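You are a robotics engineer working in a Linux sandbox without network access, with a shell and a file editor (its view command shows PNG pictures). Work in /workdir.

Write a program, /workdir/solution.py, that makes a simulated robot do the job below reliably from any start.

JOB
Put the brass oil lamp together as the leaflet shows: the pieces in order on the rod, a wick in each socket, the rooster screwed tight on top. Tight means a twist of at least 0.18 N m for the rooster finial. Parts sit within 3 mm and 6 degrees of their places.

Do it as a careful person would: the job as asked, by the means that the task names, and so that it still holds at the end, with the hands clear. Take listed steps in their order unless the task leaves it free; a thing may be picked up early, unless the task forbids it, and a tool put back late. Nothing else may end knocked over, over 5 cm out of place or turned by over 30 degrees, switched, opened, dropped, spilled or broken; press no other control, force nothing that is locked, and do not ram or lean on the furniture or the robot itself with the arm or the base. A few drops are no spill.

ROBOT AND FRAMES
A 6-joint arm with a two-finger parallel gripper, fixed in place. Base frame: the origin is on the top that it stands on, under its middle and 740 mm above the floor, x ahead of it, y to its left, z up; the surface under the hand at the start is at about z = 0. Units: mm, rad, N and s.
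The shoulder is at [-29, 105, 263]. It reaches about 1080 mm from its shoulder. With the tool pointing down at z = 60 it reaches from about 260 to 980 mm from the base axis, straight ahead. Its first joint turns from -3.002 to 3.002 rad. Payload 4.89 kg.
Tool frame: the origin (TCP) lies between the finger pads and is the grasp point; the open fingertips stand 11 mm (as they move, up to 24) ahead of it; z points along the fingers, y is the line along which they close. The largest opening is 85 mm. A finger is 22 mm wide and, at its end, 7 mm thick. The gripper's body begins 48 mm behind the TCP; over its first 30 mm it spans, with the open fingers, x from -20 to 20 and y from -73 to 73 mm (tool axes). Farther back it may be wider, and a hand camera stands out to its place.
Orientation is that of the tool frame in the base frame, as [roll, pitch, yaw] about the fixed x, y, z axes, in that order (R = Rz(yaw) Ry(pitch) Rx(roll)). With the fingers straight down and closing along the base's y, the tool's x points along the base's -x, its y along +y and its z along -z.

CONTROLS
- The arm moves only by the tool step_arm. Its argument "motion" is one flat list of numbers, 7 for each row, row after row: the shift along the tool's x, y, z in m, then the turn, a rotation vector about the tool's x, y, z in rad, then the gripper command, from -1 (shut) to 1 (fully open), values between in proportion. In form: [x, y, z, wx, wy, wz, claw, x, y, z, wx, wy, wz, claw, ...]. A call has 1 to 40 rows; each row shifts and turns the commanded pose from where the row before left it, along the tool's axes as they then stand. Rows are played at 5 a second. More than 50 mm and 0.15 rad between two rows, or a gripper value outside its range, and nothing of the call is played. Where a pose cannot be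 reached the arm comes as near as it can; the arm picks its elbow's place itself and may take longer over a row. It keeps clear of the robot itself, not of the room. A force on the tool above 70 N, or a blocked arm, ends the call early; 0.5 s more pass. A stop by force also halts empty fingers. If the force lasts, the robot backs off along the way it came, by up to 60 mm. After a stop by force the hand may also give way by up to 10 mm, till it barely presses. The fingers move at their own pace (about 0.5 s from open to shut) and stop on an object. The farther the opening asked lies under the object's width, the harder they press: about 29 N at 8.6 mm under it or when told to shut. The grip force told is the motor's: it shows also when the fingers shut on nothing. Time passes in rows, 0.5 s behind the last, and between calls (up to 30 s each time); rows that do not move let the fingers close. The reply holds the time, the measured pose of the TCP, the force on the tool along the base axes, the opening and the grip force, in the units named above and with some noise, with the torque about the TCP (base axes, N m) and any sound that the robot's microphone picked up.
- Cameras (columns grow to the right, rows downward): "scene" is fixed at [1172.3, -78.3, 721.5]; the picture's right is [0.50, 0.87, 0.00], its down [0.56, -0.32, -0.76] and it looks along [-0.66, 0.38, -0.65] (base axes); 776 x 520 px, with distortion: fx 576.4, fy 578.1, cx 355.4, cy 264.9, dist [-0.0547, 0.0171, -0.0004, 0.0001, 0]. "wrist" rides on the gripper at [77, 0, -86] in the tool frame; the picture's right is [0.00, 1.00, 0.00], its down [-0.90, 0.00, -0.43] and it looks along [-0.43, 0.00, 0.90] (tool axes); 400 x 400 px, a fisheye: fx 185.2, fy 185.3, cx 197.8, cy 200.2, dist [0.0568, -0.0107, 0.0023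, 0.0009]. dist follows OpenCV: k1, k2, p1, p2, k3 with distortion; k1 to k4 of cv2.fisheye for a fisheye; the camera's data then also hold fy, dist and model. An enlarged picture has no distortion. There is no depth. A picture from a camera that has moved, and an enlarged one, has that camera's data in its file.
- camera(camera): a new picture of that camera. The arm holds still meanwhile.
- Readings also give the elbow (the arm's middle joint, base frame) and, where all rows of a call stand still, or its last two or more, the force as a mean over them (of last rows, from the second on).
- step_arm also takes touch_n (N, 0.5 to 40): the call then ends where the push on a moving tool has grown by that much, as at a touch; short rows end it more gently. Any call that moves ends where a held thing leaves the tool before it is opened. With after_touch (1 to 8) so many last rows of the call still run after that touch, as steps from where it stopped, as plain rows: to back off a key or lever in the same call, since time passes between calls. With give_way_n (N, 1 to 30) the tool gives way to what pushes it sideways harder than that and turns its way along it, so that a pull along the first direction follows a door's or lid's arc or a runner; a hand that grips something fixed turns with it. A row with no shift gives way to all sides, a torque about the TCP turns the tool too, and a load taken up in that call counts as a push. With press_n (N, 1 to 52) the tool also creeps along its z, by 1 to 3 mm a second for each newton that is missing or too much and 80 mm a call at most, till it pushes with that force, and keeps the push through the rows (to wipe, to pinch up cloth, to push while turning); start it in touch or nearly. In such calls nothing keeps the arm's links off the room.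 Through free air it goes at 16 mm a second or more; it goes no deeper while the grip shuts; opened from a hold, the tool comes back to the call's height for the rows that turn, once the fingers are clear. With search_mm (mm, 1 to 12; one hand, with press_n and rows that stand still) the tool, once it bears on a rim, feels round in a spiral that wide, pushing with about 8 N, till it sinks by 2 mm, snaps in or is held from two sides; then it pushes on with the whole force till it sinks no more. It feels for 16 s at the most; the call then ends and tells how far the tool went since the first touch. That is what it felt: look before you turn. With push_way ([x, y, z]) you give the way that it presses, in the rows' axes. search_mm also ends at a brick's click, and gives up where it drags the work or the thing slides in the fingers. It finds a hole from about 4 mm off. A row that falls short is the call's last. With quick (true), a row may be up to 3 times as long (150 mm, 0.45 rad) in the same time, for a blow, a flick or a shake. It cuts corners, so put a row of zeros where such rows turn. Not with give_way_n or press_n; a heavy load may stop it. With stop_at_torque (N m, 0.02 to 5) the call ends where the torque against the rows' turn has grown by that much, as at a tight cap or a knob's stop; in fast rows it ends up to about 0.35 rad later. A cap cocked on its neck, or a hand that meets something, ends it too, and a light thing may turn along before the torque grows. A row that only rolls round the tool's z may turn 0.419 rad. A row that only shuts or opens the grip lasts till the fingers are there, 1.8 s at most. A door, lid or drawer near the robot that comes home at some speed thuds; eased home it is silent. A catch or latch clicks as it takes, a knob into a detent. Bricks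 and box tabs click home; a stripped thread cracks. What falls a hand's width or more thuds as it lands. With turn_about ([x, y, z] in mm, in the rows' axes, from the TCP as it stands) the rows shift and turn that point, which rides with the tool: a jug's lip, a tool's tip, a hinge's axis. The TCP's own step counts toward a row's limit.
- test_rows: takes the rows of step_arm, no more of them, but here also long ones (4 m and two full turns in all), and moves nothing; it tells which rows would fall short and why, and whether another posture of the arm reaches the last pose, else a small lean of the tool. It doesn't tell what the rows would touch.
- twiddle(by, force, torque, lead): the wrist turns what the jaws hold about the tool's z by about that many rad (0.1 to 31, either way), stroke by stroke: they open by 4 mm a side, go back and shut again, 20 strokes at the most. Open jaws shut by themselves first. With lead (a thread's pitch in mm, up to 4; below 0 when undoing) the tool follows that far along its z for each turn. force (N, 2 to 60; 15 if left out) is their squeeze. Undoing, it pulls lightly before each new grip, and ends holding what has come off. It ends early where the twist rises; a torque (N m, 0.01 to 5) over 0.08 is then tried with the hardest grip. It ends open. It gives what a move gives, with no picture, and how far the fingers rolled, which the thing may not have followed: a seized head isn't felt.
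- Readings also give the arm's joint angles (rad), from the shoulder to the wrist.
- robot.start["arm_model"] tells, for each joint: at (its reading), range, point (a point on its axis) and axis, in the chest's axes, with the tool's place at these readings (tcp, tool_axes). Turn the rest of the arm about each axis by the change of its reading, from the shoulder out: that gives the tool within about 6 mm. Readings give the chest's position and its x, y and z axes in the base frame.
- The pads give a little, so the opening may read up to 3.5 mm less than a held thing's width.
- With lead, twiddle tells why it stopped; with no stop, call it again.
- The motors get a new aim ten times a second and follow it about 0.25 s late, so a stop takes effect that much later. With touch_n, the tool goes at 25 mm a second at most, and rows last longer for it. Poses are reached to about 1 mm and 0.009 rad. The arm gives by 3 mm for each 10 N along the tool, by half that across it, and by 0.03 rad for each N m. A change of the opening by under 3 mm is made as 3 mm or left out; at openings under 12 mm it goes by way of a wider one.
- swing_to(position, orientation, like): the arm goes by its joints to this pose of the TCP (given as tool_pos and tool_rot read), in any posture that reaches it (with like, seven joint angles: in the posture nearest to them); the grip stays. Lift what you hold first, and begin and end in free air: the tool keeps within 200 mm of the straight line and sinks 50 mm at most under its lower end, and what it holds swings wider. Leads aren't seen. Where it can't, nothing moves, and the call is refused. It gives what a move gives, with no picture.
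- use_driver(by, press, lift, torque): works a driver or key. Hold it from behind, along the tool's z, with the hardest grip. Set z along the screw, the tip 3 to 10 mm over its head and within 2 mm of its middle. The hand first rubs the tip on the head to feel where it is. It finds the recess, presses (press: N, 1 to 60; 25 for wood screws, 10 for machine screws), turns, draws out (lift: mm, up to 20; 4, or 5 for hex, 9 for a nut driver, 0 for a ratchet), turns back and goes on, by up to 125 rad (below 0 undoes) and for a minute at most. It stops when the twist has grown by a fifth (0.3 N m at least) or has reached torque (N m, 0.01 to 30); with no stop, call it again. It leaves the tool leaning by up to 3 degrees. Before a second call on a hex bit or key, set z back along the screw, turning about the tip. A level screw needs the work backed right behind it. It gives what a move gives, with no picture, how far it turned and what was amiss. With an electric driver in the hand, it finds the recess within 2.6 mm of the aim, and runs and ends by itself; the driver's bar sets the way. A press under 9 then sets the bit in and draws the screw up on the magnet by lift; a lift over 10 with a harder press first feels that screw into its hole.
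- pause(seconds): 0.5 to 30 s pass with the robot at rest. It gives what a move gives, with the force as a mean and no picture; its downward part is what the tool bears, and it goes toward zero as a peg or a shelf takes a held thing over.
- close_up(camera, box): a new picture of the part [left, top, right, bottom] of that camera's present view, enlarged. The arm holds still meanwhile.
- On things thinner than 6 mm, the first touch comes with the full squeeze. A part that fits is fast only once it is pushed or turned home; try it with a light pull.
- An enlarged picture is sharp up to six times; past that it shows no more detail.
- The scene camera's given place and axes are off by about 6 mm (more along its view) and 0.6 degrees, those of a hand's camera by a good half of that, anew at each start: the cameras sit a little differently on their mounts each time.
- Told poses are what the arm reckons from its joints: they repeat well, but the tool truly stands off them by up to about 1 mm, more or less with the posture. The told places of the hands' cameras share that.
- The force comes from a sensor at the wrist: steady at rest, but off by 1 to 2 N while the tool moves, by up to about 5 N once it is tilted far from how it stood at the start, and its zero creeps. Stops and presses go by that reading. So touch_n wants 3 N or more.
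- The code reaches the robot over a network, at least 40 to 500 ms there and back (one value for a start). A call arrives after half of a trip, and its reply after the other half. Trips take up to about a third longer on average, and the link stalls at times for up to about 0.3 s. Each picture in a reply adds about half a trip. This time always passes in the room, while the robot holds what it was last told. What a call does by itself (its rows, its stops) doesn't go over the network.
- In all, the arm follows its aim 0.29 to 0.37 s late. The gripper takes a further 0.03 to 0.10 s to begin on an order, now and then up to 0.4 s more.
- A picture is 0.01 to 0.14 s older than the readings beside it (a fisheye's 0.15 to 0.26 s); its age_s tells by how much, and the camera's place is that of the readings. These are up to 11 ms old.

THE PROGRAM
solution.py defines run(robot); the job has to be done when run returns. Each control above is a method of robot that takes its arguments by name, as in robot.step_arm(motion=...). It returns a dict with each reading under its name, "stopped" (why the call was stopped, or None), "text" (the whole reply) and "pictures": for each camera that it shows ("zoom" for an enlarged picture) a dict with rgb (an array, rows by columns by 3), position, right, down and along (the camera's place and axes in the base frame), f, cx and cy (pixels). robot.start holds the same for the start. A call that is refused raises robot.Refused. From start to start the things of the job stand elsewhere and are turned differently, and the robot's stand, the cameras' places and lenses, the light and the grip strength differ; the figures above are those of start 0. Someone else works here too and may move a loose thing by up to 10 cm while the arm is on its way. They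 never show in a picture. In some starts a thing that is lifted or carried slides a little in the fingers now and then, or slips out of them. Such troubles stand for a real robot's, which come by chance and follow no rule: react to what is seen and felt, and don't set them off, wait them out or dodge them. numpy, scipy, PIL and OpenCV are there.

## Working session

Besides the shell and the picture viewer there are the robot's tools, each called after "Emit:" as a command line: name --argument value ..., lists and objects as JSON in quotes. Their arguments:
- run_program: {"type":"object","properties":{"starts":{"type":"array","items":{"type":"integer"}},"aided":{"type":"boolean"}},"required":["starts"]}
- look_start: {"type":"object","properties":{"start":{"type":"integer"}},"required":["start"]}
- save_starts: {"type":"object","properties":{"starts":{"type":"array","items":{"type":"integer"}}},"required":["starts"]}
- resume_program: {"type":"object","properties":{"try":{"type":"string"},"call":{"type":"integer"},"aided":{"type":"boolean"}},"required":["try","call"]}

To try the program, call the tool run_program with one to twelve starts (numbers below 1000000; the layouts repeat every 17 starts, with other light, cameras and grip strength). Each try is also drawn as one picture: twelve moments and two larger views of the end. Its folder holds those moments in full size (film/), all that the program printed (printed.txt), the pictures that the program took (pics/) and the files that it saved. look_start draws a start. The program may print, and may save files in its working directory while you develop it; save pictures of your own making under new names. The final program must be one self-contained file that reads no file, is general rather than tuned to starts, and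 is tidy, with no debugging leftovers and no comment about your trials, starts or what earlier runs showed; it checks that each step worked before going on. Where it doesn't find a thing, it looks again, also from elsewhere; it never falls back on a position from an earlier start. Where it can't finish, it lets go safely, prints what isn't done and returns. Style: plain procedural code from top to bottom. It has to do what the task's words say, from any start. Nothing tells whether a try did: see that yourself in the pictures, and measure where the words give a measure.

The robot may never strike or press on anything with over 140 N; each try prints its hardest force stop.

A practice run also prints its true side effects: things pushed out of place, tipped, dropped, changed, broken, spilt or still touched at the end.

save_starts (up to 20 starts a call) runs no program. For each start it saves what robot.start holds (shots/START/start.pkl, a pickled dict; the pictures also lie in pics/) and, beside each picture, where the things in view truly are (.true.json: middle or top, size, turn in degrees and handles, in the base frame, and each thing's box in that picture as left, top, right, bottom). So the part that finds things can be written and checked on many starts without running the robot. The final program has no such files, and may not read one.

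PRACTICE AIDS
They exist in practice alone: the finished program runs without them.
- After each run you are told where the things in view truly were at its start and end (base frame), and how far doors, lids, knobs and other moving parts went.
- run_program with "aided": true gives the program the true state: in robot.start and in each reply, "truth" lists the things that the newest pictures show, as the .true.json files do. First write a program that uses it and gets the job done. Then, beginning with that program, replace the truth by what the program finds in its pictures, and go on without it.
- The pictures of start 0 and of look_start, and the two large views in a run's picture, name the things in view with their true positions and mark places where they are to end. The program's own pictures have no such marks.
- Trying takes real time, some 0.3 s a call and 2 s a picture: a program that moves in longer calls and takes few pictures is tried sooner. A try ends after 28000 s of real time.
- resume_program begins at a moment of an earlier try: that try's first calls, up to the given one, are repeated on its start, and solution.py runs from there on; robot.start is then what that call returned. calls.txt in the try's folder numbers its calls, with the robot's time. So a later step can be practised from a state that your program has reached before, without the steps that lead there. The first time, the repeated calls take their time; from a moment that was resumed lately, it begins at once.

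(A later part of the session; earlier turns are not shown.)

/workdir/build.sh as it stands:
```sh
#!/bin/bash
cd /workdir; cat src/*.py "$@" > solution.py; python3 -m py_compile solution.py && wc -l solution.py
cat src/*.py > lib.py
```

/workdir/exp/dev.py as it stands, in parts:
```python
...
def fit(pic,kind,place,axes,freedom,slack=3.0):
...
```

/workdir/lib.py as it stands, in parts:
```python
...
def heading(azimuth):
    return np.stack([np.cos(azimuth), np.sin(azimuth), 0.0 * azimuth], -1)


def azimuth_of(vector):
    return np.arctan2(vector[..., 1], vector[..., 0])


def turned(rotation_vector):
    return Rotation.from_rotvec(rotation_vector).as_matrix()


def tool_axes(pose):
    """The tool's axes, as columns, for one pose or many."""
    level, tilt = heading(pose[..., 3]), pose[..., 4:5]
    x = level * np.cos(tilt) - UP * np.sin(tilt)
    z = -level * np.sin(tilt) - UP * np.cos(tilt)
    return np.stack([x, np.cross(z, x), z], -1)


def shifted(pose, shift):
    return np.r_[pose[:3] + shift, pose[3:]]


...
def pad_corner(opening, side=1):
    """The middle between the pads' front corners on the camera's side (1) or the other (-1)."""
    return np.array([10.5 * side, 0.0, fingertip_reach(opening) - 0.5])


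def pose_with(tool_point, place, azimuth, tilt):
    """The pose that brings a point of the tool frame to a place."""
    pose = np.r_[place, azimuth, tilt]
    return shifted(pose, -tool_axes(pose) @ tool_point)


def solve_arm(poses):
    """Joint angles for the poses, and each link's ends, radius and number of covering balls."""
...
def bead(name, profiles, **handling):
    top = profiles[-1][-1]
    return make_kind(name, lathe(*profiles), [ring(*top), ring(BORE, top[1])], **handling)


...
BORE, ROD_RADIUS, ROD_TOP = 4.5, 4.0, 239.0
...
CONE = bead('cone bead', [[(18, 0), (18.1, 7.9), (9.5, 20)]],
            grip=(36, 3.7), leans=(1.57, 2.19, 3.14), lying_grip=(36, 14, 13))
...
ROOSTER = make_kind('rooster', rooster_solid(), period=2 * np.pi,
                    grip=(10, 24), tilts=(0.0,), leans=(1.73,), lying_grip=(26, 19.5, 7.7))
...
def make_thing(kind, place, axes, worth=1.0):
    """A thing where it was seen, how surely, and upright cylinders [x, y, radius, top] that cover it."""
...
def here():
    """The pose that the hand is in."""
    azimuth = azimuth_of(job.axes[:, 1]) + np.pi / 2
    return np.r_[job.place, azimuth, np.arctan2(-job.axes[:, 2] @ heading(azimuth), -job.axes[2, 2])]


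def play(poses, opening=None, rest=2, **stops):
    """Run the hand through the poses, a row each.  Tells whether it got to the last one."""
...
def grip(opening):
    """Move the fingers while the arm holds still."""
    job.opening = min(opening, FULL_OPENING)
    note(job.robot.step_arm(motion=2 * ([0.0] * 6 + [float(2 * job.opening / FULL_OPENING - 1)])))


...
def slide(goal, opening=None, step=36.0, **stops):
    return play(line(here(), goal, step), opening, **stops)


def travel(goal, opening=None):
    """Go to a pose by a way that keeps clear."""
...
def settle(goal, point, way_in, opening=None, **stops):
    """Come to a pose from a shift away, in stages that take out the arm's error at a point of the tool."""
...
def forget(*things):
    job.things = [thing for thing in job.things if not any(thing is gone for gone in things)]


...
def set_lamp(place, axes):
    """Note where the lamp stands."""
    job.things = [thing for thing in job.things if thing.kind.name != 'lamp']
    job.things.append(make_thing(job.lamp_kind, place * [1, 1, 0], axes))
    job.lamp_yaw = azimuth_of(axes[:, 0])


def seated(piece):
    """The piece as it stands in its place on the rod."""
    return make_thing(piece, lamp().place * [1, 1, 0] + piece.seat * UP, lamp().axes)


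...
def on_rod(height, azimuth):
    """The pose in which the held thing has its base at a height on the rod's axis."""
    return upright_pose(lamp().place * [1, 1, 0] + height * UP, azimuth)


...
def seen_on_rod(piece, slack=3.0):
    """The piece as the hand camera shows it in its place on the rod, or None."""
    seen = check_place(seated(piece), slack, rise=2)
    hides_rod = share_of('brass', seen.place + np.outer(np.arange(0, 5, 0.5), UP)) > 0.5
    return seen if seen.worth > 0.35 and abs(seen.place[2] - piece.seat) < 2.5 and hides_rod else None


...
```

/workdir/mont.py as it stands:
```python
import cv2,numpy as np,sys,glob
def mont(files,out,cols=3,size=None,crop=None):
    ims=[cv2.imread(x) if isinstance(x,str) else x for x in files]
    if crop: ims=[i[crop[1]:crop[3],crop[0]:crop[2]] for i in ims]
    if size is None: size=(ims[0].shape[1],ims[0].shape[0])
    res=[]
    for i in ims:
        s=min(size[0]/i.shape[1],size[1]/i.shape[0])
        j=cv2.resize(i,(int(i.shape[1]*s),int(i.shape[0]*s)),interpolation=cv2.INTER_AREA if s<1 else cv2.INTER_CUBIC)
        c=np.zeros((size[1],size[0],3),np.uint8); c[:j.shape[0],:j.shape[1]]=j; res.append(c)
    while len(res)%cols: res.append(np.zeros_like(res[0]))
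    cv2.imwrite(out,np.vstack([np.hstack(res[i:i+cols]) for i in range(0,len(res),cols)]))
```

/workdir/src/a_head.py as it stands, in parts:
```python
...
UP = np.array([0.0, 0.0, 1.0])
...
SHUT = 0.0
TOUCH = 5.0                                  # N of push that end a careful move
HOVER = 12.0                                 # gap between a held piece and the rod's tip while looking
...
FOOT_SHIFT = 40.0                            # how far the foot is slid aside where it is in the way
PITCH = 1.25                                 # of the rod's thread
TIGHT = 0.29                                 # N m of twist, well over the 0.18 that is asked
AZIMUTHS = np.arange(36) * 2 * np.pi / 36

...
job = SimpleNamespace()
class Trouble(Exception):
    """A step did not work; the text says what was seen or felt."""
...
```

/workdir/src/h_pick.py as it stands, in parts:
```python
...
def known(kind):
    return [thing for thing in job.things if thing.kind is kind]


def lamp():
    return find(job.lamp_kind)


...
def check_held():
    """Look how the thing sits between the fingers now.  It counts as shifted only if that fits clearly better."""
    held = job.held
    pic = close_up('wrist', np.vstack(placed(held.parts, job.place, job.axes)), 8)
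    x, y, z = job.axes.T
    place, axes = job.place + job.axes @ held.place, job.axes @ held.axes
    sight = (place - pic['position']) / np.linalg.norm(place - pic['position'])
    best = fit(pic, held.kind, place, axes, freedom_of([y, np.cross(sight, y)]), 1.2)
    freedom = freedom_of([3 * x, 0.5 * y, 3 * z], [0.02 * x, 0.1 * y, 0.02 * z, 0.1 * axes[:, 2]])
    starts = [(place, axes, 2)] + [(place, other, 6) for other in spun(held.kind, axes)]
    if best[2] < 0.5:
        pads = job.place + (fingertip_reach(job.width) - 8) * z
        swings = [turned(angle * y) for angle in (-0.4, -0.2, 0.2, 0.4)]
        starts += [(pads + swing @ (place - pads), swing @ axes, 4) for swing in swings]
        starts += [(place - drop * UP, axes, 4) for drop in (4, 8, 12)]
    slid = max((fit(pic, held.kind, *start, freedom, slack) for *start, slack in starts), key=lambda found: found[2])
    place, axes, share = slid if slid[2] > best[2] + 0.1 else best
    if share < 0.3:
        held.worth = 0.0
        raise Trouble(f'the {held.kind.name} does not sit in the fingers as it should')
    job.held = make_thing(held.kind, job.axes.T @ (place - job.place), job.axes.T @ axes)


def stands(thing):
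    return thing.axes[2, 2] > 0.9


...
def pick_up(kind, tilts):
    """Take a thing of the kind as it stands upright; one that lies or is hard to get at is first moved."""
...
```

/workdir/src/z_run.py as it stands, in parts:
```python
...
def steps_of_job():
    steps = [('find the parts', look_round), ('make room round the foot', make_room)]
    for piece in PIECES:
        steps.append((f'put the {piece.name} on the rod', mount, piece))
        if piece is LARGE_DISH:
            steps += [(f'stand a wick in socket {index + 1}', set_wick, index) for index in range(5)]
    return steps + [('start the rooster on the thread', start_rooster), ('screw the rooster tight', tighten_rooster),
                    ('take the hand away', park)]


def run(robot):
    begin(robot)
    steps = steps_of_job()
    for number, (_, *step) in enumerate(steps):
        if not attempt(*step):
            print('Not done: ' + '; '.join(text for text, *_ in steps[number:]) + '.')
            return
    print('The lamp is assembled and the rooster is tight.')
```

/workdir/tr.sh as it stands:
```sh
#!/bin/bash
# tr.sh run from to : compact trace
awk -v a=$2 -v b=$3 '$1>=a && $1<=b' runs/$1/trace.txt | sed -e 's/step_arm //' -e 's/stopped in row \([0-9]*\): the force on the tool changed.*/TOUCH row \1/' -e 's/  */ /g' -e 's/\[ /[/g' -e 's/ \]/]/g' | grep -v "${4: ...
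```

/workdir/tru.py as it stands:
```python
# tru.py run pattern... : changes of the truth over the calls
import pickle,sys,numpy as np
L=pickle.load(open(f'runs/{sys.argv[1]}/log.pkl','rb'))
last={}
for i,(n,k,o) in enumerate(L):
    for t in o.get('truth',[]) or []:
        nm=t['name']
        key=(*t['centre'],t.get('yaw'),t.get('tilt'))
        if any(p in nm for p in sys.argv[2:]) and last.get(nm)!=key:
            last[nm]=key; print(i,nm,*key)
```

View /workdir/v/a.png

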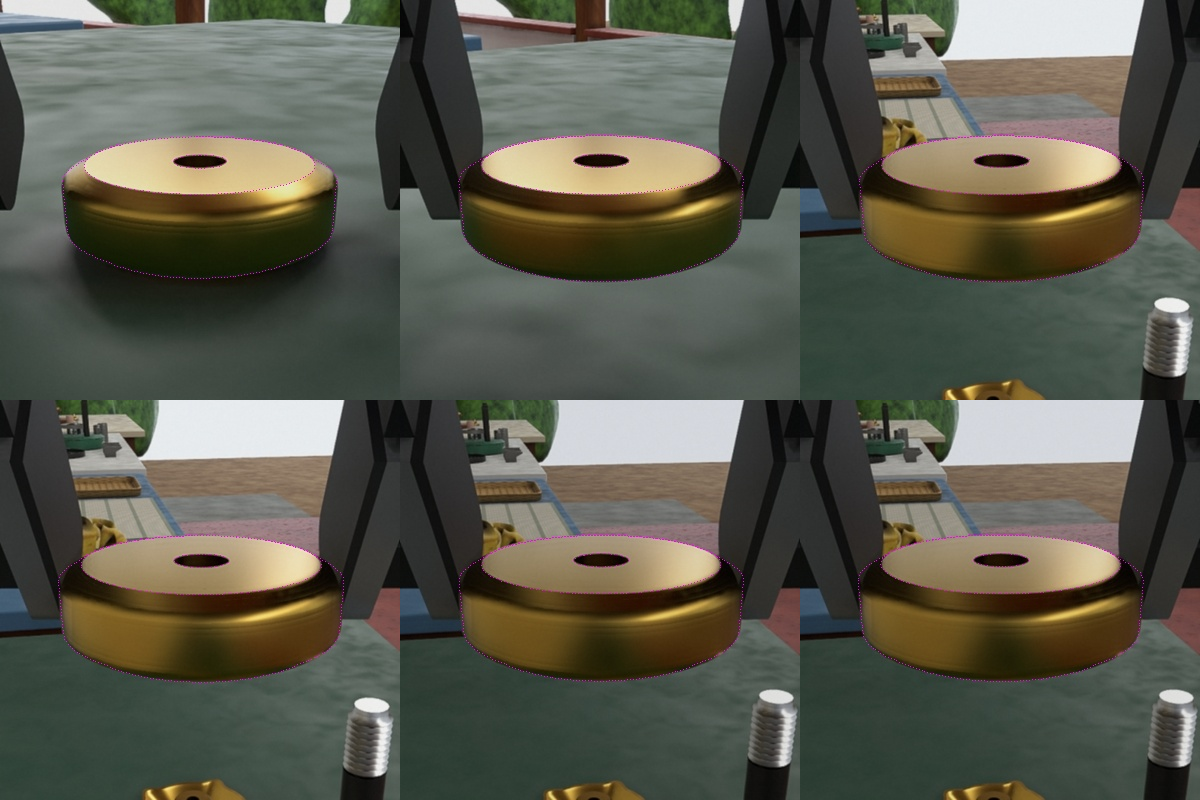

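```bash
cd /workdir && python3 - <<'E'
import re
p='src/h_pick.py'; s=open(p).read()
old=s[s.index("    slid = max((fit(pic, held.kind, *start"):s.index("    if share < 0.3:\n        held.worth")]
new='''    fits = [best] + [fit(pic, held.kind, *start, freedom, slack) for *start, slack in starts]
    doubts = [0.1 + 0.01 * np.linalg.norm((new - place)[:2]) + 0.5 * np.linalg.norm((new_axes - axes)[:, 2])
              for new, new_axes, _ in fits[1:]]
    place, axes, share = fits[np.argmax([found[2] - doubt for found, doubt in zip(fits, [0, *doubts])])]
'''
s=s.replace(old,new); open(p,'w').write(s)
p='src/a_head.py'; s=open(p).read()
s=s.replace("PITCH = 1.25                                 # of the rod's thread\n","FORK, WIDE = 15.0, 72.0                      # openings that turn the rooster loosely, and that turn round it\n")
s=s.replace("TIGHT = 0.29                                 # N m of twist, well over the 0.18 that is asked\n",
"TIGHT, FIRM = 0.3, 0.23                      # N m of twist that are aimed at, and that do if it rises no more\n")
open(p,'w').write(s)
E
cat > src/j_screw.py <<'E'
# ---------------------------------------------------------------- the rooster

def azimuth_for(last_joint):
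    """The azimuth in which the upright hand over the rod has its last joint at an angle."""
    return solve_arm(np.r_[lamp().place + ROD_TOP * UP, 0, 0][None])[0][0, 0] + np.pi - last_joint


def screw(pose, centre, angle, step=0.12, **stops):
    """Turn the hand clockwise from a pose round the upright through a centre.  Gives the pose that it ends in."""
    turns = np.linspace(0, -angle, int(abs(angle) / step) + 2)[1:]
    poses = [np.r_[centre + turned(turn * UP) @ (pose[:3] - centre), pose[3] + turn, pose[4]] for turn in turns]
    return poses[-1] if play(poses, **stops) else here()


def locate_cone(pose):
    """Find the top of the stack from two sides while the rooster hovers over it in the pose."""
    places = []
    for side in (-1, 1):
        slide(shifted(pose, 32 * side * tool_axes(pose)[:, 1]), step=16)
        seen = seen_on_rod(CONE, 6.0)
        if seen is None:
            forget(*known(job.lamp_kind))
            return False
        places.append(seen.place)
    set_lamp(np.mean(places, 0), lamp().axes)
    return True


def thread_catches(pose, centre):
    """Turn the rooster on the rod's end, and back if it jams.  Tells whether it then resists a light pull."""
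    turned_to = screw(pose, centre, 4.2, stop_at_torque=0.2)
    if job.reply['stopped']:
        turned_to = screw(turned_to, centre, -((pose[3] + 0.2 - turned_to[3]) % (2 * np.pi)))
    height = job.place[2]
    play(np.linspace(turned_to, shifted(turned_to, 10 * UP), 11), touch_n=6)
    return job.place[2] < height + 2.5


def start_rooster():
    """Take the rooster from the table and start it on the rod's thread."""
    pick_up(ROOSTER, ROOSTER.tilts)
    for offset in (0, 2, -2):
        azimuth = azimuth_for(-2.7)
        travel(on_rod(ROD_TOP + HOVER + 30, azimuth))
        check_held()
        if not locate_cone(on_rod(ROD_TOP + HOVER + 10, azimuth)):
            continue
        goal = shifted(on_rod(ROD_TOP + 9, azimuth), offset * heading(azimuth))
        bias = settle(goal, job.held.place, 13 * UP, touch_n=TOUCH)
        if bias is not None and not slide(shifted(goal, -22 * UP) + bias, step=1, touch_n=4):
            if thread_catches(np.r_[job.place - 2 * UP, (goal + bias)[3:]], lamp().place + bias[:3]):
                return release_rooster()
        slide(shifted(here(), 30 * UP), step=8)
    raise Trouble('the rooster does not catch on the thread')


def release_rooster():
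    """Open the fingers so wide that they can turn round the rooster, and note how it stands."""
    forget(*known(ROOSTER))
    job.things.append(make_thing(ROOSTER, seated(ROOSTER).place, turned(here()[3] * UP)))
    job.held = None
    grip(WIDE)


def fork_rooster():
    """Turn the open hand back round the rooster, take out the arm's error, and close the fingers loosely on it."""
    first = azimuth_for(-2.2)
    azimuth = first - (first - azimuth_of(known(ROOSTER)[0].axes[:, 0])) % np.pi
    pose = pose_with(pad_corner(FORK, 0), seated(ROOSTER).place + 30 * UP, azimuth, 0.0)
    travel(pose, WIDE)
    job.aim_place = job.aim_place + 0.7 * (job.place - job.aim_place)
    play([pose], FORK, rest=3)
    return pose


def run_rooster_down():
    """Turn the rooster by half turns till it meets the cone bead.  The loose fingers do not push the lamp about."""
    for _ in range(20):
        pose = fork_rooster()
        screw(pose, pose[:3], pose[3] - azimuth_for(1.3), 0.09, stop_at_torque=0.1)
        is_down = job.reply['stopped']
        release_rooster()
        if is_down:
            return
    raise Trouble('the rooster does not come down on the cone bead')


def tighten_rooster():
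    """Press on the rooster, which keeps the foot from turning, and turn it by small steps till it is tight."""
    free_force, free_twist = job.force, job.reply['wrist_torque'][2]
    for _ in range(8):
        pose = shifted(fork_rooster(), -4 * UP)
        grip(SHUT)
        if abs(job.width - ROOSTER.grip[0]) > 3:
            grip(WIDE)
            raise Trouble('the rooster is not found between the fingers')
        twists, tight = [0.0] * 6, False
        while not tight and solve_arm(pose[None])[0][0, 5] < 2.6:
            pose = shifted(pose, 0.1 * (job.force - free_force) * [1, 1, 0])
            pose = screw(pose, pose[:3], 0.07 if twists[-1] > 0.12 else 0.2, rest=3)
            twists.append(job.reply['wrist_torque'][2] - free_twist)
            tight = np.mean(twists[-2:]) > TIGHT or min(twists[-6:]) > FIRM
        release_rooster()
        if tight:
            return slide(shifted(here(), 70 * UP))
    raise Trouble('the rooster does not come tight')


E
python3 - <<'E'
p='/workdir/src/z_run.py'; s=open(p).read()
old=s[s.index("    return steps + [('start the rooster"):s.index("\n\ndef run(robot)")]
new='''    return steps + [('start the rooster on the thread', start_rooster), ('screw the rooster down', run_rooster_down),
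                    ('turn the rooster tight', tighten_rooster), ('take the hand away', park)]
'''
s=s.replace(old,new); open(p,'w').write(s)
E
sed -n '/^def check_held/,/^def stands/p' src/h_pick.py; cat exp/r6.py; ./build.sh exp/dev.py exp/r6.py
```

```text
def check_held():
    """Look how the thing sits between the fingers now.  It counts as shifted only if that fits clearly better."""
    held = job.held
    pic = close_up('wrist', np.vstack(placed(held.parts, job.place, job.axes)), 8)
    x, y, z = job.axes.T
    place, axes = job.place + job.axes @ held.place, job.axes @ held.axes
    sight = (place - pic['position']) / np.linalg.norm(place - pic['position'])
    best = fit(pic, held.kind, place, axes, freedom_of([y, np.cross(sight, y)]), 1.2)
    freedom = freedom_of([3 * x, 0.5 * y, 3 * z], [0.02 * x, 0.1 * y, 0.02 * z, 0.1 * axes[:, 2]])
    starts = [(place, axes, 2)] + [(place, other, 6) for other in spun(held.kind, axes)]
    if best[2] < 0.5:
        pads = job.place + (fingertip_reach(job.width) - 8) * z
        swings = [turned(angle * y) for angle in (-0.4, -0.2, 0.2, 0.4)]
        starts += [(pads + swing @ (place - pads), swing @ axes, 4) for swing in swings]
        starts += [(place - drop * UP, axes, 4) for drop in (4, 8, 12)]
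    fits = [best] + [fit(pic, held.kind, *start, freedom, slack) for *start, slack in starts]
    doubts = [0.1 + 0.01 * np.linalg.norm((new - place)[:2]) + 0.5 * np.linalg.norm((new_axes - axes)[:, 2])
              for new, new_axes, _ in fits[1:]]
    place, axes, share = fits[np.argmax([found[2] - doubt for found, doubt in zip(fits, [0, *doubts])])]
    if share < 0.3:
        held.worth = 0.0
        raise Trouble(f'the {held.kind.name} does not sit in the fingers as it should')
    job.held = make_thing(held.kind, job.axes.T @ (place - job.place), job.axes.T @ axes)


def stands(thing):
_run,_attempt,_print,_share=run,attempt,print,share_of
def print(*a,**k):
    _print(len(job.robot.log)-1,*a,**k); job.robot.say('PRINT',*a)
def share_of(c,p):
    r=_share(c,p); job.robot.say('  share',_who(),c,round(float(r),2)); return r
def attempt(step,*a):
    checkpoint(step.__name__+' '+' '.join(str(getattr(x,'name',x)) for x in a)); return _attempt(step,*a)
def run(robot):
    robot=Rec(robot)
    try: _run(robot)
    finally: robot.save()
1720 solution.py
```

```bash
cd /workdir && df -h . | tail -1; du -sh runs runs/022_start10
```

```text
/dev/vda        252G  2.4G   79G   3% /
909M	runs
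```

Emit:
run_program --starts '[0,1,2,15]' --aided true

```text
start 0: the program ran to its end; ended at 900 s after 454 calls; force stops 0; side effects: none; picture: runs/023_start0/film.png
truly, at the start (base frame, mm): oil lamp foot middle [500.0, 315.0, 119.0], turned 0.0 degrees; tall baluster middle [328.0, 290.0, 24.0], turned -16.0 degrees; flat lamp collar middle [457.0, 438.0, 7.0], turned 156.0 degrees; large oil dish middle [243.0, 412.0, 14.0], turned 85.0 degrees; ball bead middle [330.0, 58.0, 13.0], turned -45.0 degrees; waisted baluster middle [319.0, 147.0, 16.0], turned 93.0 degrees; small oil dish middle [856.0, 321.0, 12.0], turned -18.0 degrees; cone bead middle [215.0, 234.0, 10.0], turned 146.0 degrees; lamp wick middle [618.0, 202.0, 18.0], turned 31.0 degrees; lamp wick middle [721.0, 227.0, 18.0], turned 145.0 degrees; lamp wick middle [520.0, 166.0, 18.0], turned -19.0 degrees; lamp wick middle [547.0, 201.0, 18.0], turned 159.0 degrees; lamp wick middle [654.0, 311.0, 18.0], turned -144.0 degrees; rooster finial middle [561.0, 569.0, 10.0], turned 91.0 degrees; lamp leaflet middle [230.0, 604.0, 133.0], turned 0.0 degrees; wick rack middle [700.0, 420.0, 7.0], turned 0.0 degrees
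truly, at the end (base frame, mm): oil lamp foot middle [500.0, 316.0, 119.0], turned 0.0 degrees; tall baluster middle [500.0, 315.0, 64.0], turned 33.0 degrees; large oil dish middle [502.0, 311.0, 114.0], turned 19.0 degrees; ball bead middle [500.0, 316.0, 141.0], turned -159.0 degrees; waisted baluster middle [500.0, 316.0, 170.0], turned 19.0 degrees; small oil dish middle [501.0, 313.0, 197.0], turned 19.0 degrees; cone bead middle [500.0, 316.0, 219.0], turned 26.0 degrees; lamp wick middle [466.0, 290.0, 123.0], turned -13.0 degrees; lamp wick middle [512.0, 357.0, 123.0], turned 8.0 degrees; lamp wick middle [514.0, 276.0, 123.0], turned 30.0 degrees; lamp wick middle [543.0, 317.0, 123.0], turned -101.0 degrees; lamp wick middle [465.0, 341.0, 123.0], turned 42.0 degrees; rooster finial middle [499.0, 317.0, 261.0], turned -64.0 degrees
454 The lamp is assembled and the rooster is tight.

start 1: the program ran to its end; ended at 1028 s after 468 calls; force stops 0; side effects: none; picture: runs/023_start1/film.png
truly, at the start (base frame, mm): oil lamp foot middle [572.0, -284.0, 119.0], turned -47.0 degrees; tall baluster middle [406.0, -141.0, 24.0], turned 37.0 degrees; flat lamp collar middle [609.0, -532.0, 7.0], turned -107.0 degrees; large oil dish middle [427.0, 67.0, 14.0], turned -51.0 degrees; ball bead middle [476.0, -98.0, 13.0], turned -119.0 degrees; waisted baluster middle [760.0, -501.0, 16.0], turned 15.0 degrees; small oil dish middle [838.0, -434.0, 12.0], turned -51.0 degrees; cone bead middle [339.0, -56.0, 10.0], turned 103.0 degrees; lamp wick middle [730.0, -437.0, 18.0], turned 126.0 degrees; lamp wick middle [644.0, -166.0, 18.0], turned 22.0 degrees; lamp wick middle [772.0, -320.0, 18.0], turned 160.0 degrees; lamp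 wick middle [652.0, -340.0, 18.0], turned 55.0 degrees; lamp wick middle [506.0, -443.0, 18.0], turned -73.0 degrees; rooster finial middle [388.0, -359.0, 10.0], turned -62.0 degrees
truly, at the end (base frame, mm): oil lamp foot middle [571.0, -283.0, 119.0], turned -49.0 degrees; tall baluster middle [571.0, -283.0, 64.0], turned -35.0 degrees; large oil dish middle [569.0, -287.0, 114.0], turned -30.0 degrees; ball bead middle [571.0, -283.0, 141.0], turned 169.0 degrees; waisted baluster middle [571.0, -283.0, 170.0], turned -36.0 degrees; small oil dish middle [568.0, -282.0, 197.0], turned -101.0 degrees; cone bead middle [571.0, -283.0, 219.0], turned -9.0 degrees; lamp wick middle [600.0, -314.0, 123.0], turned -11.0 degrees; lamp wick middle [610.0, -265.0, 123.0], turned -54.0 degrees; lamp wick middle [550.0, -320.0, 123.0], turned -10.0 degrees; lamp wick middle [567.0, -240.0, 123.0], turned 171.0 degrees; lamp wick middle [530.0, -274.0, 123.0], turned -96.0 degrees; rooster finial middle [572.0, -282.0, 261.0], turned -131.0 degrees
55 Trouble: the flat collar is not between the open fingers.
468 The lamp is assembled and the rooster is tight.

start 2: the program ran to its end; ended at 999 s after 541 calls; force stops 0; side effects: none; picture: runs/023_start2/film.png
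truly, at the start (base frame, mm): oil lamp foot middle [460.0, 349.0, 119.0], turned -17.0 degrees; tall baluster middle [563.0, 102.0, 24.0], turned 107.0 degrees; flat lamp collar middle [615.0, 553.0, 7.0], turned 21.0 degrees; large oil dish middle [247.0, 332.0, 14.0], turned 6.0 degrees; ball bead middle [363.0, 79.0, 13.0], turned -50.0 degrees; waisted baluster middle [686.0, 538.0, 16.0], turned 175.0 degrees; small oil dish middle [920.0, 457.0, 12.0], turned 152.0 degrees; cone bead middle [375.0, 150.0, 10.0], turned -72.0 degrees; lamp wick middle [532.0, 514.0, 18.0], turned 144.0 degrees; lamp wick middle [510.0, 156.0, 18.0], turned -160.0 degrees; lamp wick middle [748.0, 318.0, 18.0], turned 165.0 degrees; lamp wick middle [655.0, 482.0, 18.0], turned 31.0 degrees; lamp wick middle [613.0, 107.0, 18.0], turned -63.0 degrees; rooster finial middle [498.0, 215.0, 10.0], turned 74.0 degrees
truly, at the end (base frame, mm): oil lamp foot middle [459.0, 351.0, 119.0], turned -17.0 degrees; tall baluster middle [459.0, 351.0, 64.0], turned 152.0 degrees; large oil dish middle [454.0, 350.0, 115.0], turned -74.0 degrees; ball bead middle [459.0, 352.0, 141.0], turned -93.0 degrees; waisted baluster middle [459.0, 352.0, 170.0], turned 62.0 degrees; small oil dish middle [460.0, 355.0, 198.0], turned 158.0 degrees; cone bead middle [459.0, 352.0, 219.0], turned 55.0 degrees; lamp wick middle [486.0, 385.0, 123.0], turned -164.0 degrees; lamp wick middle [435.0, 387.0, 123.0], turned -116.0 degrees; lamp wick middle [499.0, 337.0, 123.0], turned -56.0 degrees; lamp wick middle [457.0, 309.0, 123.0], turned 38.0 degrees; lamp wick middle [418.0, 340.0, 123.0], turned -58.0 degrees; rooster finial middle [451.0, 261.0, 10.0], turned -76.0 degrees
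333 Trouble: the cone bead is not between the open fingers.
381 Trouble: the rooster has slipped out of the fingers.
444 Trouble: the rooster does not catch on the thread.
458 Trouble: the rooster is not between the open fingers.
519 Trouble: the rooster does not catch on the thread.
523 Trouble: the rooster does not sit in the fingers as it should.
537 Trouble: the hand has no room to take the rooster.
538 Trouble: the hand has no room to take the rooster.
539 Trouble: the hand has no room to take the rooster.
541 Not done: start the rooster on the thread; screw the rooster down; turn the rooster tight; take the hand away.

start 15: the program ran to its end; ended at 638 s after 348 calls; force stops 0; side effects: none; picture: runs/023_start15/film.png
truly, at the start (base frame, mm): oil lamp foot middle [311.0, -459.0, 119.0], turned 91.0 degrees; tall baluster middle [97.0, -395.0, 24.0], turned -8.0 degrees; flat lamp collar middle [246.0, -609.0, 7.0], turned -168.0 degrees; large oil dish middle [337.0, -179.0, 14.0], turned 109.0 degrees; ball bead middle [178.0, -412.0, 13.0], turned -52.0 degrees; waisted baluster middle [443.0, -476.0, 16.0], turned -101.0 degrees; small oil dish middle [279.0, -800.0, 12.0], turned -136.0 degrees; cone bead middle [149.0, -630.0, 10.0], turned -19.0 degrees; lamp wick middle [477.0, -416.0, 18.0], turned 149.0 degrees; lamp wick middle [105.0, -694.0, 18.0], turned 92.0 degrees; lamp wick middle [363.0, -361.0, 18.0], turned 135.0 degrees; lamp wick middle [595.0, -581.0, 18.0], turned 74.0 degrees; lamp wick middle [366.0, -709.0, 18.0], turned -149.0 degrees; rooster finial middle [41.0, -673.0, 10.0], turned -81.0 degrees; lamp leaflet middle [542.0, -174.0, 133.0], turned -89.0 degrees; wick rack middle [420.0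, -700.0, 7.0], turned -90.0 degrees
truly, at the end (base frame, mm): oil lamp foot middle [311.0, -461.0, 119.0], turned 91.0 degrees; tall baluster middle [311.0, -461.0, 64.0], turned 98.0 degrees; large oil dish middle [312.0, -466.0, 115.0], turned 9.0 degrees; ball bead middle [178.0, -412.0, 13.0], turned -52.0 degrees; waisted baluster middle [443.0, -476.0, 16.0], turned -101.0 degrees; small oil dish middle [279.0, -800.0, 12.0], turned -136.0 degrees; cone bead middle [149.0, -630.0, 10.0], turned -19.0 degrees; lamp wick middle [477.0, -416.0, 18.0], turned 149.0 degrees; lamp wick middle [274.0, -481.0, 123.0], turned -34.0 degrees; lamp wick middle [331.0, -422.0, 123.0], turned 127.0 degrees; lamp wick middle [354.0, -467.0, 123.0], turned -144.0 degrees; lamp wick middle [281.0, -431.0, 123.0], turned -16.0 degrees; rooster finial middle [41.0, -673.0, 10.0], turned -81.0 degrees
126 Trouble: the wick is not between the open fingers.
241 Trouble: the wick is not between the open fingers.
256 Trouble: the wick is not between the open fingers.
271 Trouble: the wick is not between the open fingers.
286 Trouble: the wick is not between the open fingers.
301 Trouble: the wick is not between the open fingers.
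316 Trouble: the wick is not between the open fingers.
331 Trouble: the wick is not between the open fingers.
346 Trouble: the wick is not between the open fingers.
348 Not done: stand a wick in socket 5; put the ball bead on the rod; put the waisted baluster on the rod; put the small dish on the rod; put the cone bead on the rod; start the rooster on the thread; screw the rooster down; turn the rooster tight; take the hand away.
```

```bash
cd /workdir; ./tr.sh 023_start0 385 454 ' fit \| settle\| share' 150 | head -90
```

```text
386 locate_cone<start_rooster t 639.4 n 7 [495.4 284.1 309.5] err [-0.5 0.7 0.2] F [-0.2 0.1 -0.8] T [-0.09 0. -0.01] w 9.9 
392 start_rooster<attempt t 649.3 n 25 [499.6 315.3 284.6] err [-0.7 -0.1 10.4] F [-0.2 -0.6 -2.4] T [0.02 -0.1 0.] w 9.9 TOUCH row 14
393 screw<thread_catches t 657.6 n 38 [500.4 315. 283.7] err [-1.3 0.8 1.1] F [-5.3 0.1 2.8] T [0.07 0.1 0.03] w 9.9 
394 thread_catches<start_rooster t 659.5 n 13 [500.4 314.9 283.7] err [-1.3 0.7 -8.9] F [-4.5 1.7 0.4] T [-0.15 -0.07 0.02] w 9.9 TOUCH row 6
395 grip<release_rooster t 661.6 n 2 [500.5 315. 283.9] err [0.1 0.1 0.2] F [-0.3 -0. 0.7] T [0. -0.03 0.] w 72.4 
395 CHECKPOINT run_rooster_down 
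396 travel<fork_rooster t 669.3 n 33 [501.6 314.1 282.3] err [1.4 -1.4 -0.2] F [0.1 0.3 0.5] T [-0.05 -0.01 0.01] w 72.4 
397 fork_rooster<run_rooster_down t 670.8 n 4 [501.3 315.6 282.5] err [1.1 0.1 0.] F [-0.1 0.2 0.8] T [-0.02 -0.04 0.] w 14.8 
398 screw<run_rooster_down t 678.5 n 35 [500.8 315.2 282.3] err [0.6 -0.3 -0.2] F [-1.4 -1.3 0.6] T [-0.07 -0.01 0.01] w 15.3 
399 grip<release_rooster t 680.0 n 2 [500.9 315.2 282.4] err [0.7 -0.3 -0.1] F [-0.2 0.1 0.4] T [-0.06 0.02 0.01] w 72.8 
400 travel<fork_rooster t 687.7 n 33 [501.6 314.9 282.7] err [1.4 -0.6 0.2] F [0.2 0.2 0.3] T [-0.07 0. 0.01] w 72.8 
401 fork_rooster<run_rooster_down t 689.2 n 4 [500.5 315.4 282.5] err [0.3 -0.1 0.] F [-0.1 0. 0.5] T [-0.04 -0.02 0.01] w 15.3 
402 screw<run_rooster_down t 697.5 n 38 [500. 315.4 281.9] err [-0.2 -0.1 -0.6] F [-0.1 0.4 0.6] T [-0.08 0.01 0.03] w 15.5 
403 grip<release_rooster t 699.1 n 2 [500.1 315.4 283.] err [-0.1 -0.1 0.5] F [-0. 0.3 0.6] T [-0.04 -0.01 0.01] w 72.8 
404 travel<fork_rooster t 706.7 n 33 [500.2 315.5 282.5] err [-0. -0. 0.] F [0.1 0.2 0.4] T [-0.04 -0.02 0.01] w 72.8 
405 fork_rooster<run_rooster_down t 708.6 n 4 [500.2 315.3 282.4] err [-0. -0.2 -0.1] F [-0.6 -0.2 0.9] T [-0.01 -0.06 0.02] w 14.8 
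406 screw<run_rooster_down t 717.0 n 38 [500.3 315.2 282.3] err [0.1 -0.3 -0.2] F [-0.2 -0.1 0.7] T [0. -0.03 0.03] w 15.3 
407 grip<release_rooster t 718.5 n 2 [500.3 315.2 282.3] err [0.1 -0.3 -0.2] F [-0.1 -0. 0.7] T [-0.04 0.01 0.] w 72.0 
408 travel<fork_rooster t 726.1 n 33 [500.6 314.3 282.7] err [0.4 -1.2 0.2] F [0.2 -0.2 0.6] T [0.03 -0.04 0.01] w 72.0 
409 fork_rooster<run_rooster_down t 728.0 n 4 [500.2 315.9 282.] err [-0. 0.4 -0.5] F [-0.7 -0.4 1.] T [0.1 -0.09 0.] w 15.3 
410 screw<run_rooster_down t 736.3 n 38 [500.1 315.5 281.7] err [-0.1 -0. -0.8] F [-0.1 0. 0.6] T [0.04 -0.04 0.01] w 15.5 
411 grip<release_rooster t 737.9 n 2 [500.1 315.5 281.7] err [-0.1 -0. -0.8] F [-0.2 -0.2 0.7] T [0.03 -0.03 -0.01] w 72.0 
412 travel<fork_rooster t 745.5 n 33 [500.4 316. 282.1] err [0.2 0.5 -0.4] F [0.2 0.1 0.4] T [-0.05 -0.01 0.] w 72.0 
413 fork_rooster<run_rooster_down t 747.4 n 4 [500.1 315.4 282.1] err [-0.1 -0.1 -0.4] F [0. 0.5 0.7] T [-0.02 -0.03 0.] w 14.8 
414 screw<run_rooster_down t 755.7 n 38 [500.2 315.6 282.] err [-0. 0.1 -0.5] F [-0.2 -0.1 0.8] T [0.04 -0.09 0.02] w 15.3 
415 grip<release_rooster t 757.2 n 2 [500.2 315.6 281.9] err [-0. 0.1 -0.6] F [-0.3 -0.2 0.9] T [-0.01 -0.02 0.] w 71.5 
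416 travel<fork_rooster t 764.9 n 33 [500. 315.2 282.1] err [-0.2 -0.3 -0.4] F [0.2 -0.3 0.2] T [0.07 -0.03 0.01] w 71.5 
417 fork_rooster<run_rooster_down t 766.8 n 4 [500.5 316. 282.4] err [0.3 0.5 -0.1] F [-0.8 -1.6 0.9] T [0.06 0.01 0.03] w 15.3 
418 screw<run_rooster_down t 775.1 n 38 [500.1 315.6 282.4] err [-0.1 0.1 -0.1] F [-0.2 -0.2 0.4] T [0.01 -0.01 0.02] w 15.5 
419 grip<release_rooster t 776.6 n 2 [500.1 315.6 282.3] err [-0.1 0.1 -0.2] F [-0.2 -0.2 0.3] T [0. 0. 0.] w 71.5 
420 travel<fork_rooster t 784.2 n 33 [500.1 315.7 282.3] err [-0.1 0.2 -0.2] F [0.4 0. 0.1] T [0.01 -0.02 0.] w 71.5 
421 fork_rooster<run_rooster_down t 786.1 n 4 [500.1 315.7 282.3] err [-0.1 0.2 -0.2] F [0. -0.1 0.5] T [-0.01 0.01 0.01] w 15.5 
422 screw<run_rooster_down t 794.4 n 38 [500.3 315.6 282.6] err [0.1 0.1 0.1] F [-0.1 -0.3 0.4] T [0.01 0.01 0.02] w 16.0 
423 grip<release_rooster t 796.3 n 2 [500.3 315.6 282.5] err [0.1 0.1 0.] F [-0.1 -0.3 0.3] T [0.01 -0.01 0.] w 72.0 
424 travel<fork_rooster t 804.0 n 33 [500.5 316.1 282.7] err [0.3 0.6 0.2] F [0.4 -0.1 0.] T [-0.02 0.01 0.] w 72.0 
425 fork_rooster<run_rooster_down t 805.9 n 4 [500.1 315.2 282.5] err [-0.1 -0.3 0.] F [0.2 -0.1 0.5] T [0.04 0.02 0.01] w 15.3 
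426 screw<run_rooster_down t 814.2 n 38 [500.2 315.3 282.3] err [-0. -0.2 -0.2] F [-0.3 -0.5 0.7] T [0.05 -0.03 0.01] w 15.5 
427 grip<release_rooster t 815.9 n 2 [500.2 315.3 282.3] err [-0. -0.2 -0.2] F [-0.3 -0.4 0.6] T [0.07 -0.04 -0.02] w 72.0 
428 travel<fork_rooster t 823.5 n 33 [500.2 314.7 282.3] err [-0. -0.8 -0.2] F [0.2 -0.1 0.2] T [-0.01 -0.01 -0.01] w 72.0 
429 fork_rooster<run_rooster_down t 825.5 n 4 [499.8 316. 282.5] err [-0.4 0.5 0.] F [-0.9 -0.8 0.4] T [0.03 0.02 0.] w 15.3 
430 screw<run_rooster_down t 833.8 n 38 [500. 315.6 282.5] err [-0.2 0.1 0.] F [-0.2 -0.5 0.2] T [0.03 -0.02 -0.01] w 15.5 
431 grip<release_rooster t 835.3 n 2 [500. 315.6 282.4] err [-0.2 0.1 -0.1] F [-0.2 -0.4 0.1] T [0.01 -0.02 -0.03] w 72.0 
432 travel<fork_rooster t 842.9 n 33 [499.3 315.8 282.6] err [-0.9 0.3 0.1] F [0.2 -0.4 -0.1] T [0.07 -0.02 -0.01] w 72.0 
433 fork_rooster<run_rooster_down t 844.8 n 4 [500.3 315.3 282.3] err [0.1 -0.2 -0.2] F [0. -0.4 0.5] T [0.05 0.02 0.] w 15.3 
434 screw<run_rooster_down t 853.2 n 38 [499.9 315.8 281.8] err [-0.3 0.3 -0.7] F [-0.2 -0.3 0.6] T [0.04 0.01 0.01] w 15.5 
435 grip<release_rooster t 854.7 n 2 [499.9 315.8 281.8] err [-0.3 0.3 -0.7] F [-0.2 -0.5 0.6] T [0.06 0. -0.02] w 72.0 
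436 travel<fork_rooster t 862.3 n 33 [499.9 315.8 282.4] err [-0.3 0.3 -0.1] F [0.1 -0.1 0.1] T [-0.01 -0.02 -0.01] w 72.0 
437 fork_rooster<run_rooster_down t 864.2 n 4 [499.9 315.7 282.4] err [-0.3 0.2 -0.1] F [-0.2 -0.1 0.7] T [-0.01 -0.04 -0.01] w 15.3 
438 screw<run_rooster_down t 871.0 n 38 [500.6 315.8 281.9] err [0.4 0.3 -0.6] F [-0.1 -0.4 0.5] T [0.04 0. -0.01] w 14.8 stopped in row 29: the torqu
439 grip<release_rooster t 872.5 n 2 [500.7 315.7 281.8] err [0.1 -0.1 -0.1] F [-0.2 -0.5 0.4] T [0.04 0.01 -0.03] w 72.8 
439 CHECKPOINT tighten_rooster 
440 travel<fork_rooster t 873.9 n 3 [500.4 315.4 283.] err [0.2 -0.1 0.5] F [-0.3 -0.4 0.2] T [0.03 -0.05 -0.02] w 72.8 
441 fork_rooster<tighten_rooster t 875.8 n 4 [500.3 315.4 281.7] err [0.1 -0.1 -0.8] F [-0.2 -0.3 0.3] T [0.05 -0.01 -0.02] w 14.8 
442 grip<tighten_rooster t 877.1 n 2 [500.3 315.3 281.8] err [0.1 -0.2 -0.7] F [-0.4 -0.7 0.5] T [0.07 -0.02 -0.03] w 9.9 
443 screw<tighten_rooster t 878.8 n 5 [500.3 315.2 281.8] err [0.1 -0.3 3.3] F [-2.7 -1.8 9.7] T [-0.01 0.05 0.09] w 9.9 
444 screw<tighten_rooster t 880.5 n 5 [500.2 315.2 281.7] err [0.3 -0.2 3.2] F [0.1 -3.6 9.5] T [0.04 0.05 0.13] w 9.9 
445 screw<tighten_rooster t 882.1 n 4 [500.2 315.1 281.7] err [0.2 0. 3.2] F [-2.6 -2.1 9.9] T [0.01 0.04 0.13] w 9.9 
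446 screw<tighten_rooster t 883.6 n 4 [500.1 315. 281.7] err [0.4 0.1 3.2] F [1.8 -0.6 9.2] T [0.03 0.06 0.16] w 9.9 
447 screw<tighten_rooster t 885.1 n 4 [500.1 315. 281.7] err [0.2 0.1 3.2] F [-1.7 -1.6 7.6] T [0. 0.13 0.16] w 9.9 
448 screw<tighten_rooster t 886.6 n 4 [500. 315. 281.6] err [0.2 0.2 3.1] F [0.1 1.5 7.1] T [-0.04 0.08 0.21] w 9.9 
449 screw<tighten_rooster t 888.1 n 4 [500. 315. 281.6] err [0.2 -0. 3.1] F [0.9 -2.8 7.6] T [-0.01 0.11 0.24] w 9.9 
450 screw<tighten_rooster t 889.6 n 4 [500. 315. 281.6] err [0.1 0.2 3.1] F [-1.9 -1.7 7.8] T [-0.02 0.08 0.28] w 9.9 
451 screw<tighten_rooster t 891.1 n 4 [499.9 314.9 281.6] err [0.2 0.2 3.1] F [-0.3 1.4 7.3] T [-0.04 0.05 0.28] w 9.9 
452 grip<release_rooster t 893.5 n 2 [499.9 314.9 281.4] err [0.2 0.2 2.9] F [-0.4 -0.3 0.6] T [0.03 -0.04 -0.02] w 72.0 
453 tighten_rooster<attempt t 895.0 n 4 [499.7 314.7 351.3] err [-0.2 -0.2 -0.1] F [-0.6 -0.4 0.7] T [0.03 -0.03 -0.03] w 72.0 
453 CHECKPOINT park 
454 travel<park t 899.7 n 20 [399.8 -173.1 399.6] err [1.3 -0.4 -0.4] F [-0.3 -0.4 0.4] T [-0.02 0.03 -0.01] w 72.0 
454 PRINT The lamp is assembled and the rooster is tight.
```

```bash
cd /workdir && ./tr.sh 023_start15 228 242 'ZZZ' 150; ./tr.sh 023_start15 114 127 'ZZZ' 150; python3 -c "
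from mont import mont
r='runs/023_start15/fit_'
mont([r+'0126_3.jpg',r+'0241_3.jpg',r+'0256_3.jpg'],'v/a.png',3)"
```

```text
228 travel<park t 392.3 n 17 [398. -170. 394.9] err [-0.1 3.5 -5.1] F [-0.2 0.3 0.4] T [0.02 0.03 0.01] w 23.9 
230 rec scene lamp [311.8 -461.7 85.5] 0.62
230 rec scene waisted baluster [442.9 -475.2 15.9] 0.89
230 rec scene ball bead [178.2 -414.4 13.] 0.74
230 rec scene wick [476.4 -414.6 11.6] 0.6
231 rec scene small dish [285. -802.4 11.5] 0.77
232 rec scene rooster [59.5 -675.2 12.7] 0.44
233 rec scene cone bead [150.7 -632.5 9.2] 0.74
234 travel<inspect t 400.2 n 21 [475.8 -413.9 155.8] err [-0.6 0.9 -2.6] F [-0.3 -0.4 0.6] T [0.01 0.01 -0.01] w 28.0 
235 rec wrist waisted baluster [443.3 -476.7 15.9] 0.81
235 rec wrist wick [477.8 -415.2 11.6] 0.49
236 travel<grasp t 402.0 n 3 [477.4 -414. 156.] err [-0.4 1.4 -2.4] F [-0.1 -0.1 0.9] T [-0.01 -0.01 -0.04] w 28.0 
237 grasp<pick_up t 406.6 n 5 [476.6 -415.7 71.1] err [-1.2 -0.3 -2.3] F [-0.4 -0.2 1.] T [-0.06 -0.02 -0.03] w 28.0 
238 settle<grasp t 408.5 n 3 [476.8 -416.1 52.5] err [-1. -0.7 -1.9] F [-0.2 -0.3 1.1] T [0.01 -0.01 0.] w 28.0 
239 settle<grasp t 409.9 n 3 [477.8 -414.8 45.6] err [-1.1 -0.5 -2.] F [-0.4 0. 0.7] T [0.02 -0.05 -0.05] w 28.0 
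240 settle<grasp t 411.2 n 3 [479. -417.2 43.4] err [-0.1 -2.2 0.6] F [-0.6 -0.3 0.5] T [0. -0.07 -0.07] w 28.0 
241 settle<grasp t 412.9 n 3 [479.9 -419.7 44.1] err [2. -6.5 6.2] F [-0.4 -0.2 0.9] T [0.3 0. -0.04] w 28.0 stopped in row 3: the arm was blocked (fo
241 PRINT Trouble: the wick is not between the open fingers.
242 recover<attempt t 416.5 n 8 [480. -419.6 104.3] err [0.1 0.1 0.2] F [-0.8 -0.3 0.4] T [0.04 -0.12 -0.1] w 28.0 
114 lower<set_on_stack t 185.1 n 27 [308.2 -455.9 138.3] err [-0.7 1. 0.2] F [1.6 3.9 -0.4] T [0.12 -0.05 0.15] w 23.2 
115 lower<set_on_stack t 186.7 n 8 [308.1 -455.9 134.5] err [-0.8 1. 4.4] F [0. 1.7 -2.2] T [0.09 0.03 0.08] w 23.2 TOUCH row 5
116 grip<let_go t 188.0 n 2 [307.3 -456.6 134.7] err [-0.8 -0.7 0.2] F [-0.1 0.8 1.2] T [0.06 0.06 0.05] w 34.9 
117 let_go<lower t 189.9 n 6 [293.3 -432.1 170.] err [-0.5 0.7 -0.4] F [-0.6 0.1 1.2] T [0.05 -0.04 0.12] w 34.9 
118 fit check_place<seen_on_rod large dish [311.17 -459.75 101.08] d [-0.08 0.6 0.08] turn [0. 0. -2.8] share 0.35
118 fit check_place<seen_on_rod large dish [310.84 -461.5 101.77] d [-0.41 -1.15 0.77] turn [0. 0. 3.6] share 0.73
118 fit check_place<seen_on_rod large dish [310.85 -461.2 101.69] d [-0.4 -0.84 0.69] turn [0. 0. -2.4] share 0.34
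118 fit check_place<seen_on_rod large dish [310.12 -459.88 102.18] d [-1.13 0.47 1.18] turn [0. 0. -1.8] share 0.34
118 fit check_place<seen_on_rod large dish [310.58 -460.45 101.97] d [-0.67 -0.1 0.97] turn [0. 0. 1.] share 0.3
118 share seen_on_rod<set_on_stack brass 1.0
118 CHECKPOINT set_wick 0
119 travel<inspect t 198.2 n 33 [476.5 -416.2 158.6] err [-0.1 -1.2 0.2] F [-0.4 -1.1 0.8] T [0.14 -0.06 -0.05] w 28.0 
120 rec wrist waisted baluster [443.6 -476.8 15.9] 0.79
120 rec wrist wick [363.4 -361.1 11.6] 0.75
120 rec wrist wick [478.3 -415. 11.7] 0.4
121 travel<grasp t 200.1 n 3 [477.8 -415.8 158.4] err [-0.5 -0.6 -0.1] F [-0.7 -0.8 1.6] T [0.07 -0.07 -0.05] w 28.0 
122 grasp<pick_up t 204.6 n 5 [478. -417. 73.6] err [-0.3 -1.8 0.1] F [-0.5 -0.2 1.4] T [-0.04 -0.12 -0.05] w 28.0 
123 settle<grasp t 206.5 n 3 [478.4 -417.1 54.6] err [0.1 -1.9 0.1] F [-0.6 -1.2 0.6] T [0.13 -0.11 -0.06] w 28.0 
124 settle<grasp t 208.0 n 3 [478. -415.6 45.8] err [-0.2 -2.6 0.3] F [-0.8 -0.7 1.4] T [0.09 -0.08 -0.07] w 28.0 
125 settle<grasp t 209.6 n 3 [479.3 -417.4 44.5] err [0.8 -4.8 4.] F [-0.7 -0.1 0.9] T [-0.02 -0.08 -0.07] w 28.0 
126 settle<grasp t 211.0 n 3 [480.5 -419.7 45.5] err [3.1 -9.4 11.] F [-0.6 -0.9 0.9] T [0.2 -0.04 -0.05] w 28.0 stopped in row 3: the arm was blocked
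126 PRINT Trouble: the wick is not between the open fingers.
127 recover<attempt t 214.5 n 9 [480.6 -419.6 105.2] err [0.1 0.1 -0.3] F [-0.9 0. 1.2] T [-0.02 -0.16 -0.1] w 28.0 [ WARN:0@0.010] global loadsave.cpp:275 findDecoder imread_('runs/023_start15/fit_0126_3.jpg'): can't open/read file: check file path/integrity
[ WARN:0@0.010] global loadsave.cpp:275 findDecoder imread_('runs/023_start15/fit_0241_3.jpg'): can't open/read file: check file path/integrity
[ WARN:0@0.010] global loadsave.cpp:275 findDecoder imread_('runs/023_start15/fit_0256_3.jpg'): can't open/read file: check file path/integrity
Traceback (most recent call last):
  File "<string>", line 4, in <module>
    mont([r+'0126_3.jpg',r+'0241_3.jpg',r+'0256_3.jpg'],'v/a.png',3)
    ~~~~^^^^^^^^^^^^^^^^^^^^^^^^^^^^^^^^^^^^^^^^^^^^^^^^^^^^^^^^^^^^
  File "/workdir/mont.py", line 5, in mont
    if size is None: size=(ims[0].shape[1],ims[0].shape[0])
                           ^^^^^^^^^^^^
AttributeError: 'NoneType' object has no attribute 'shape'
```

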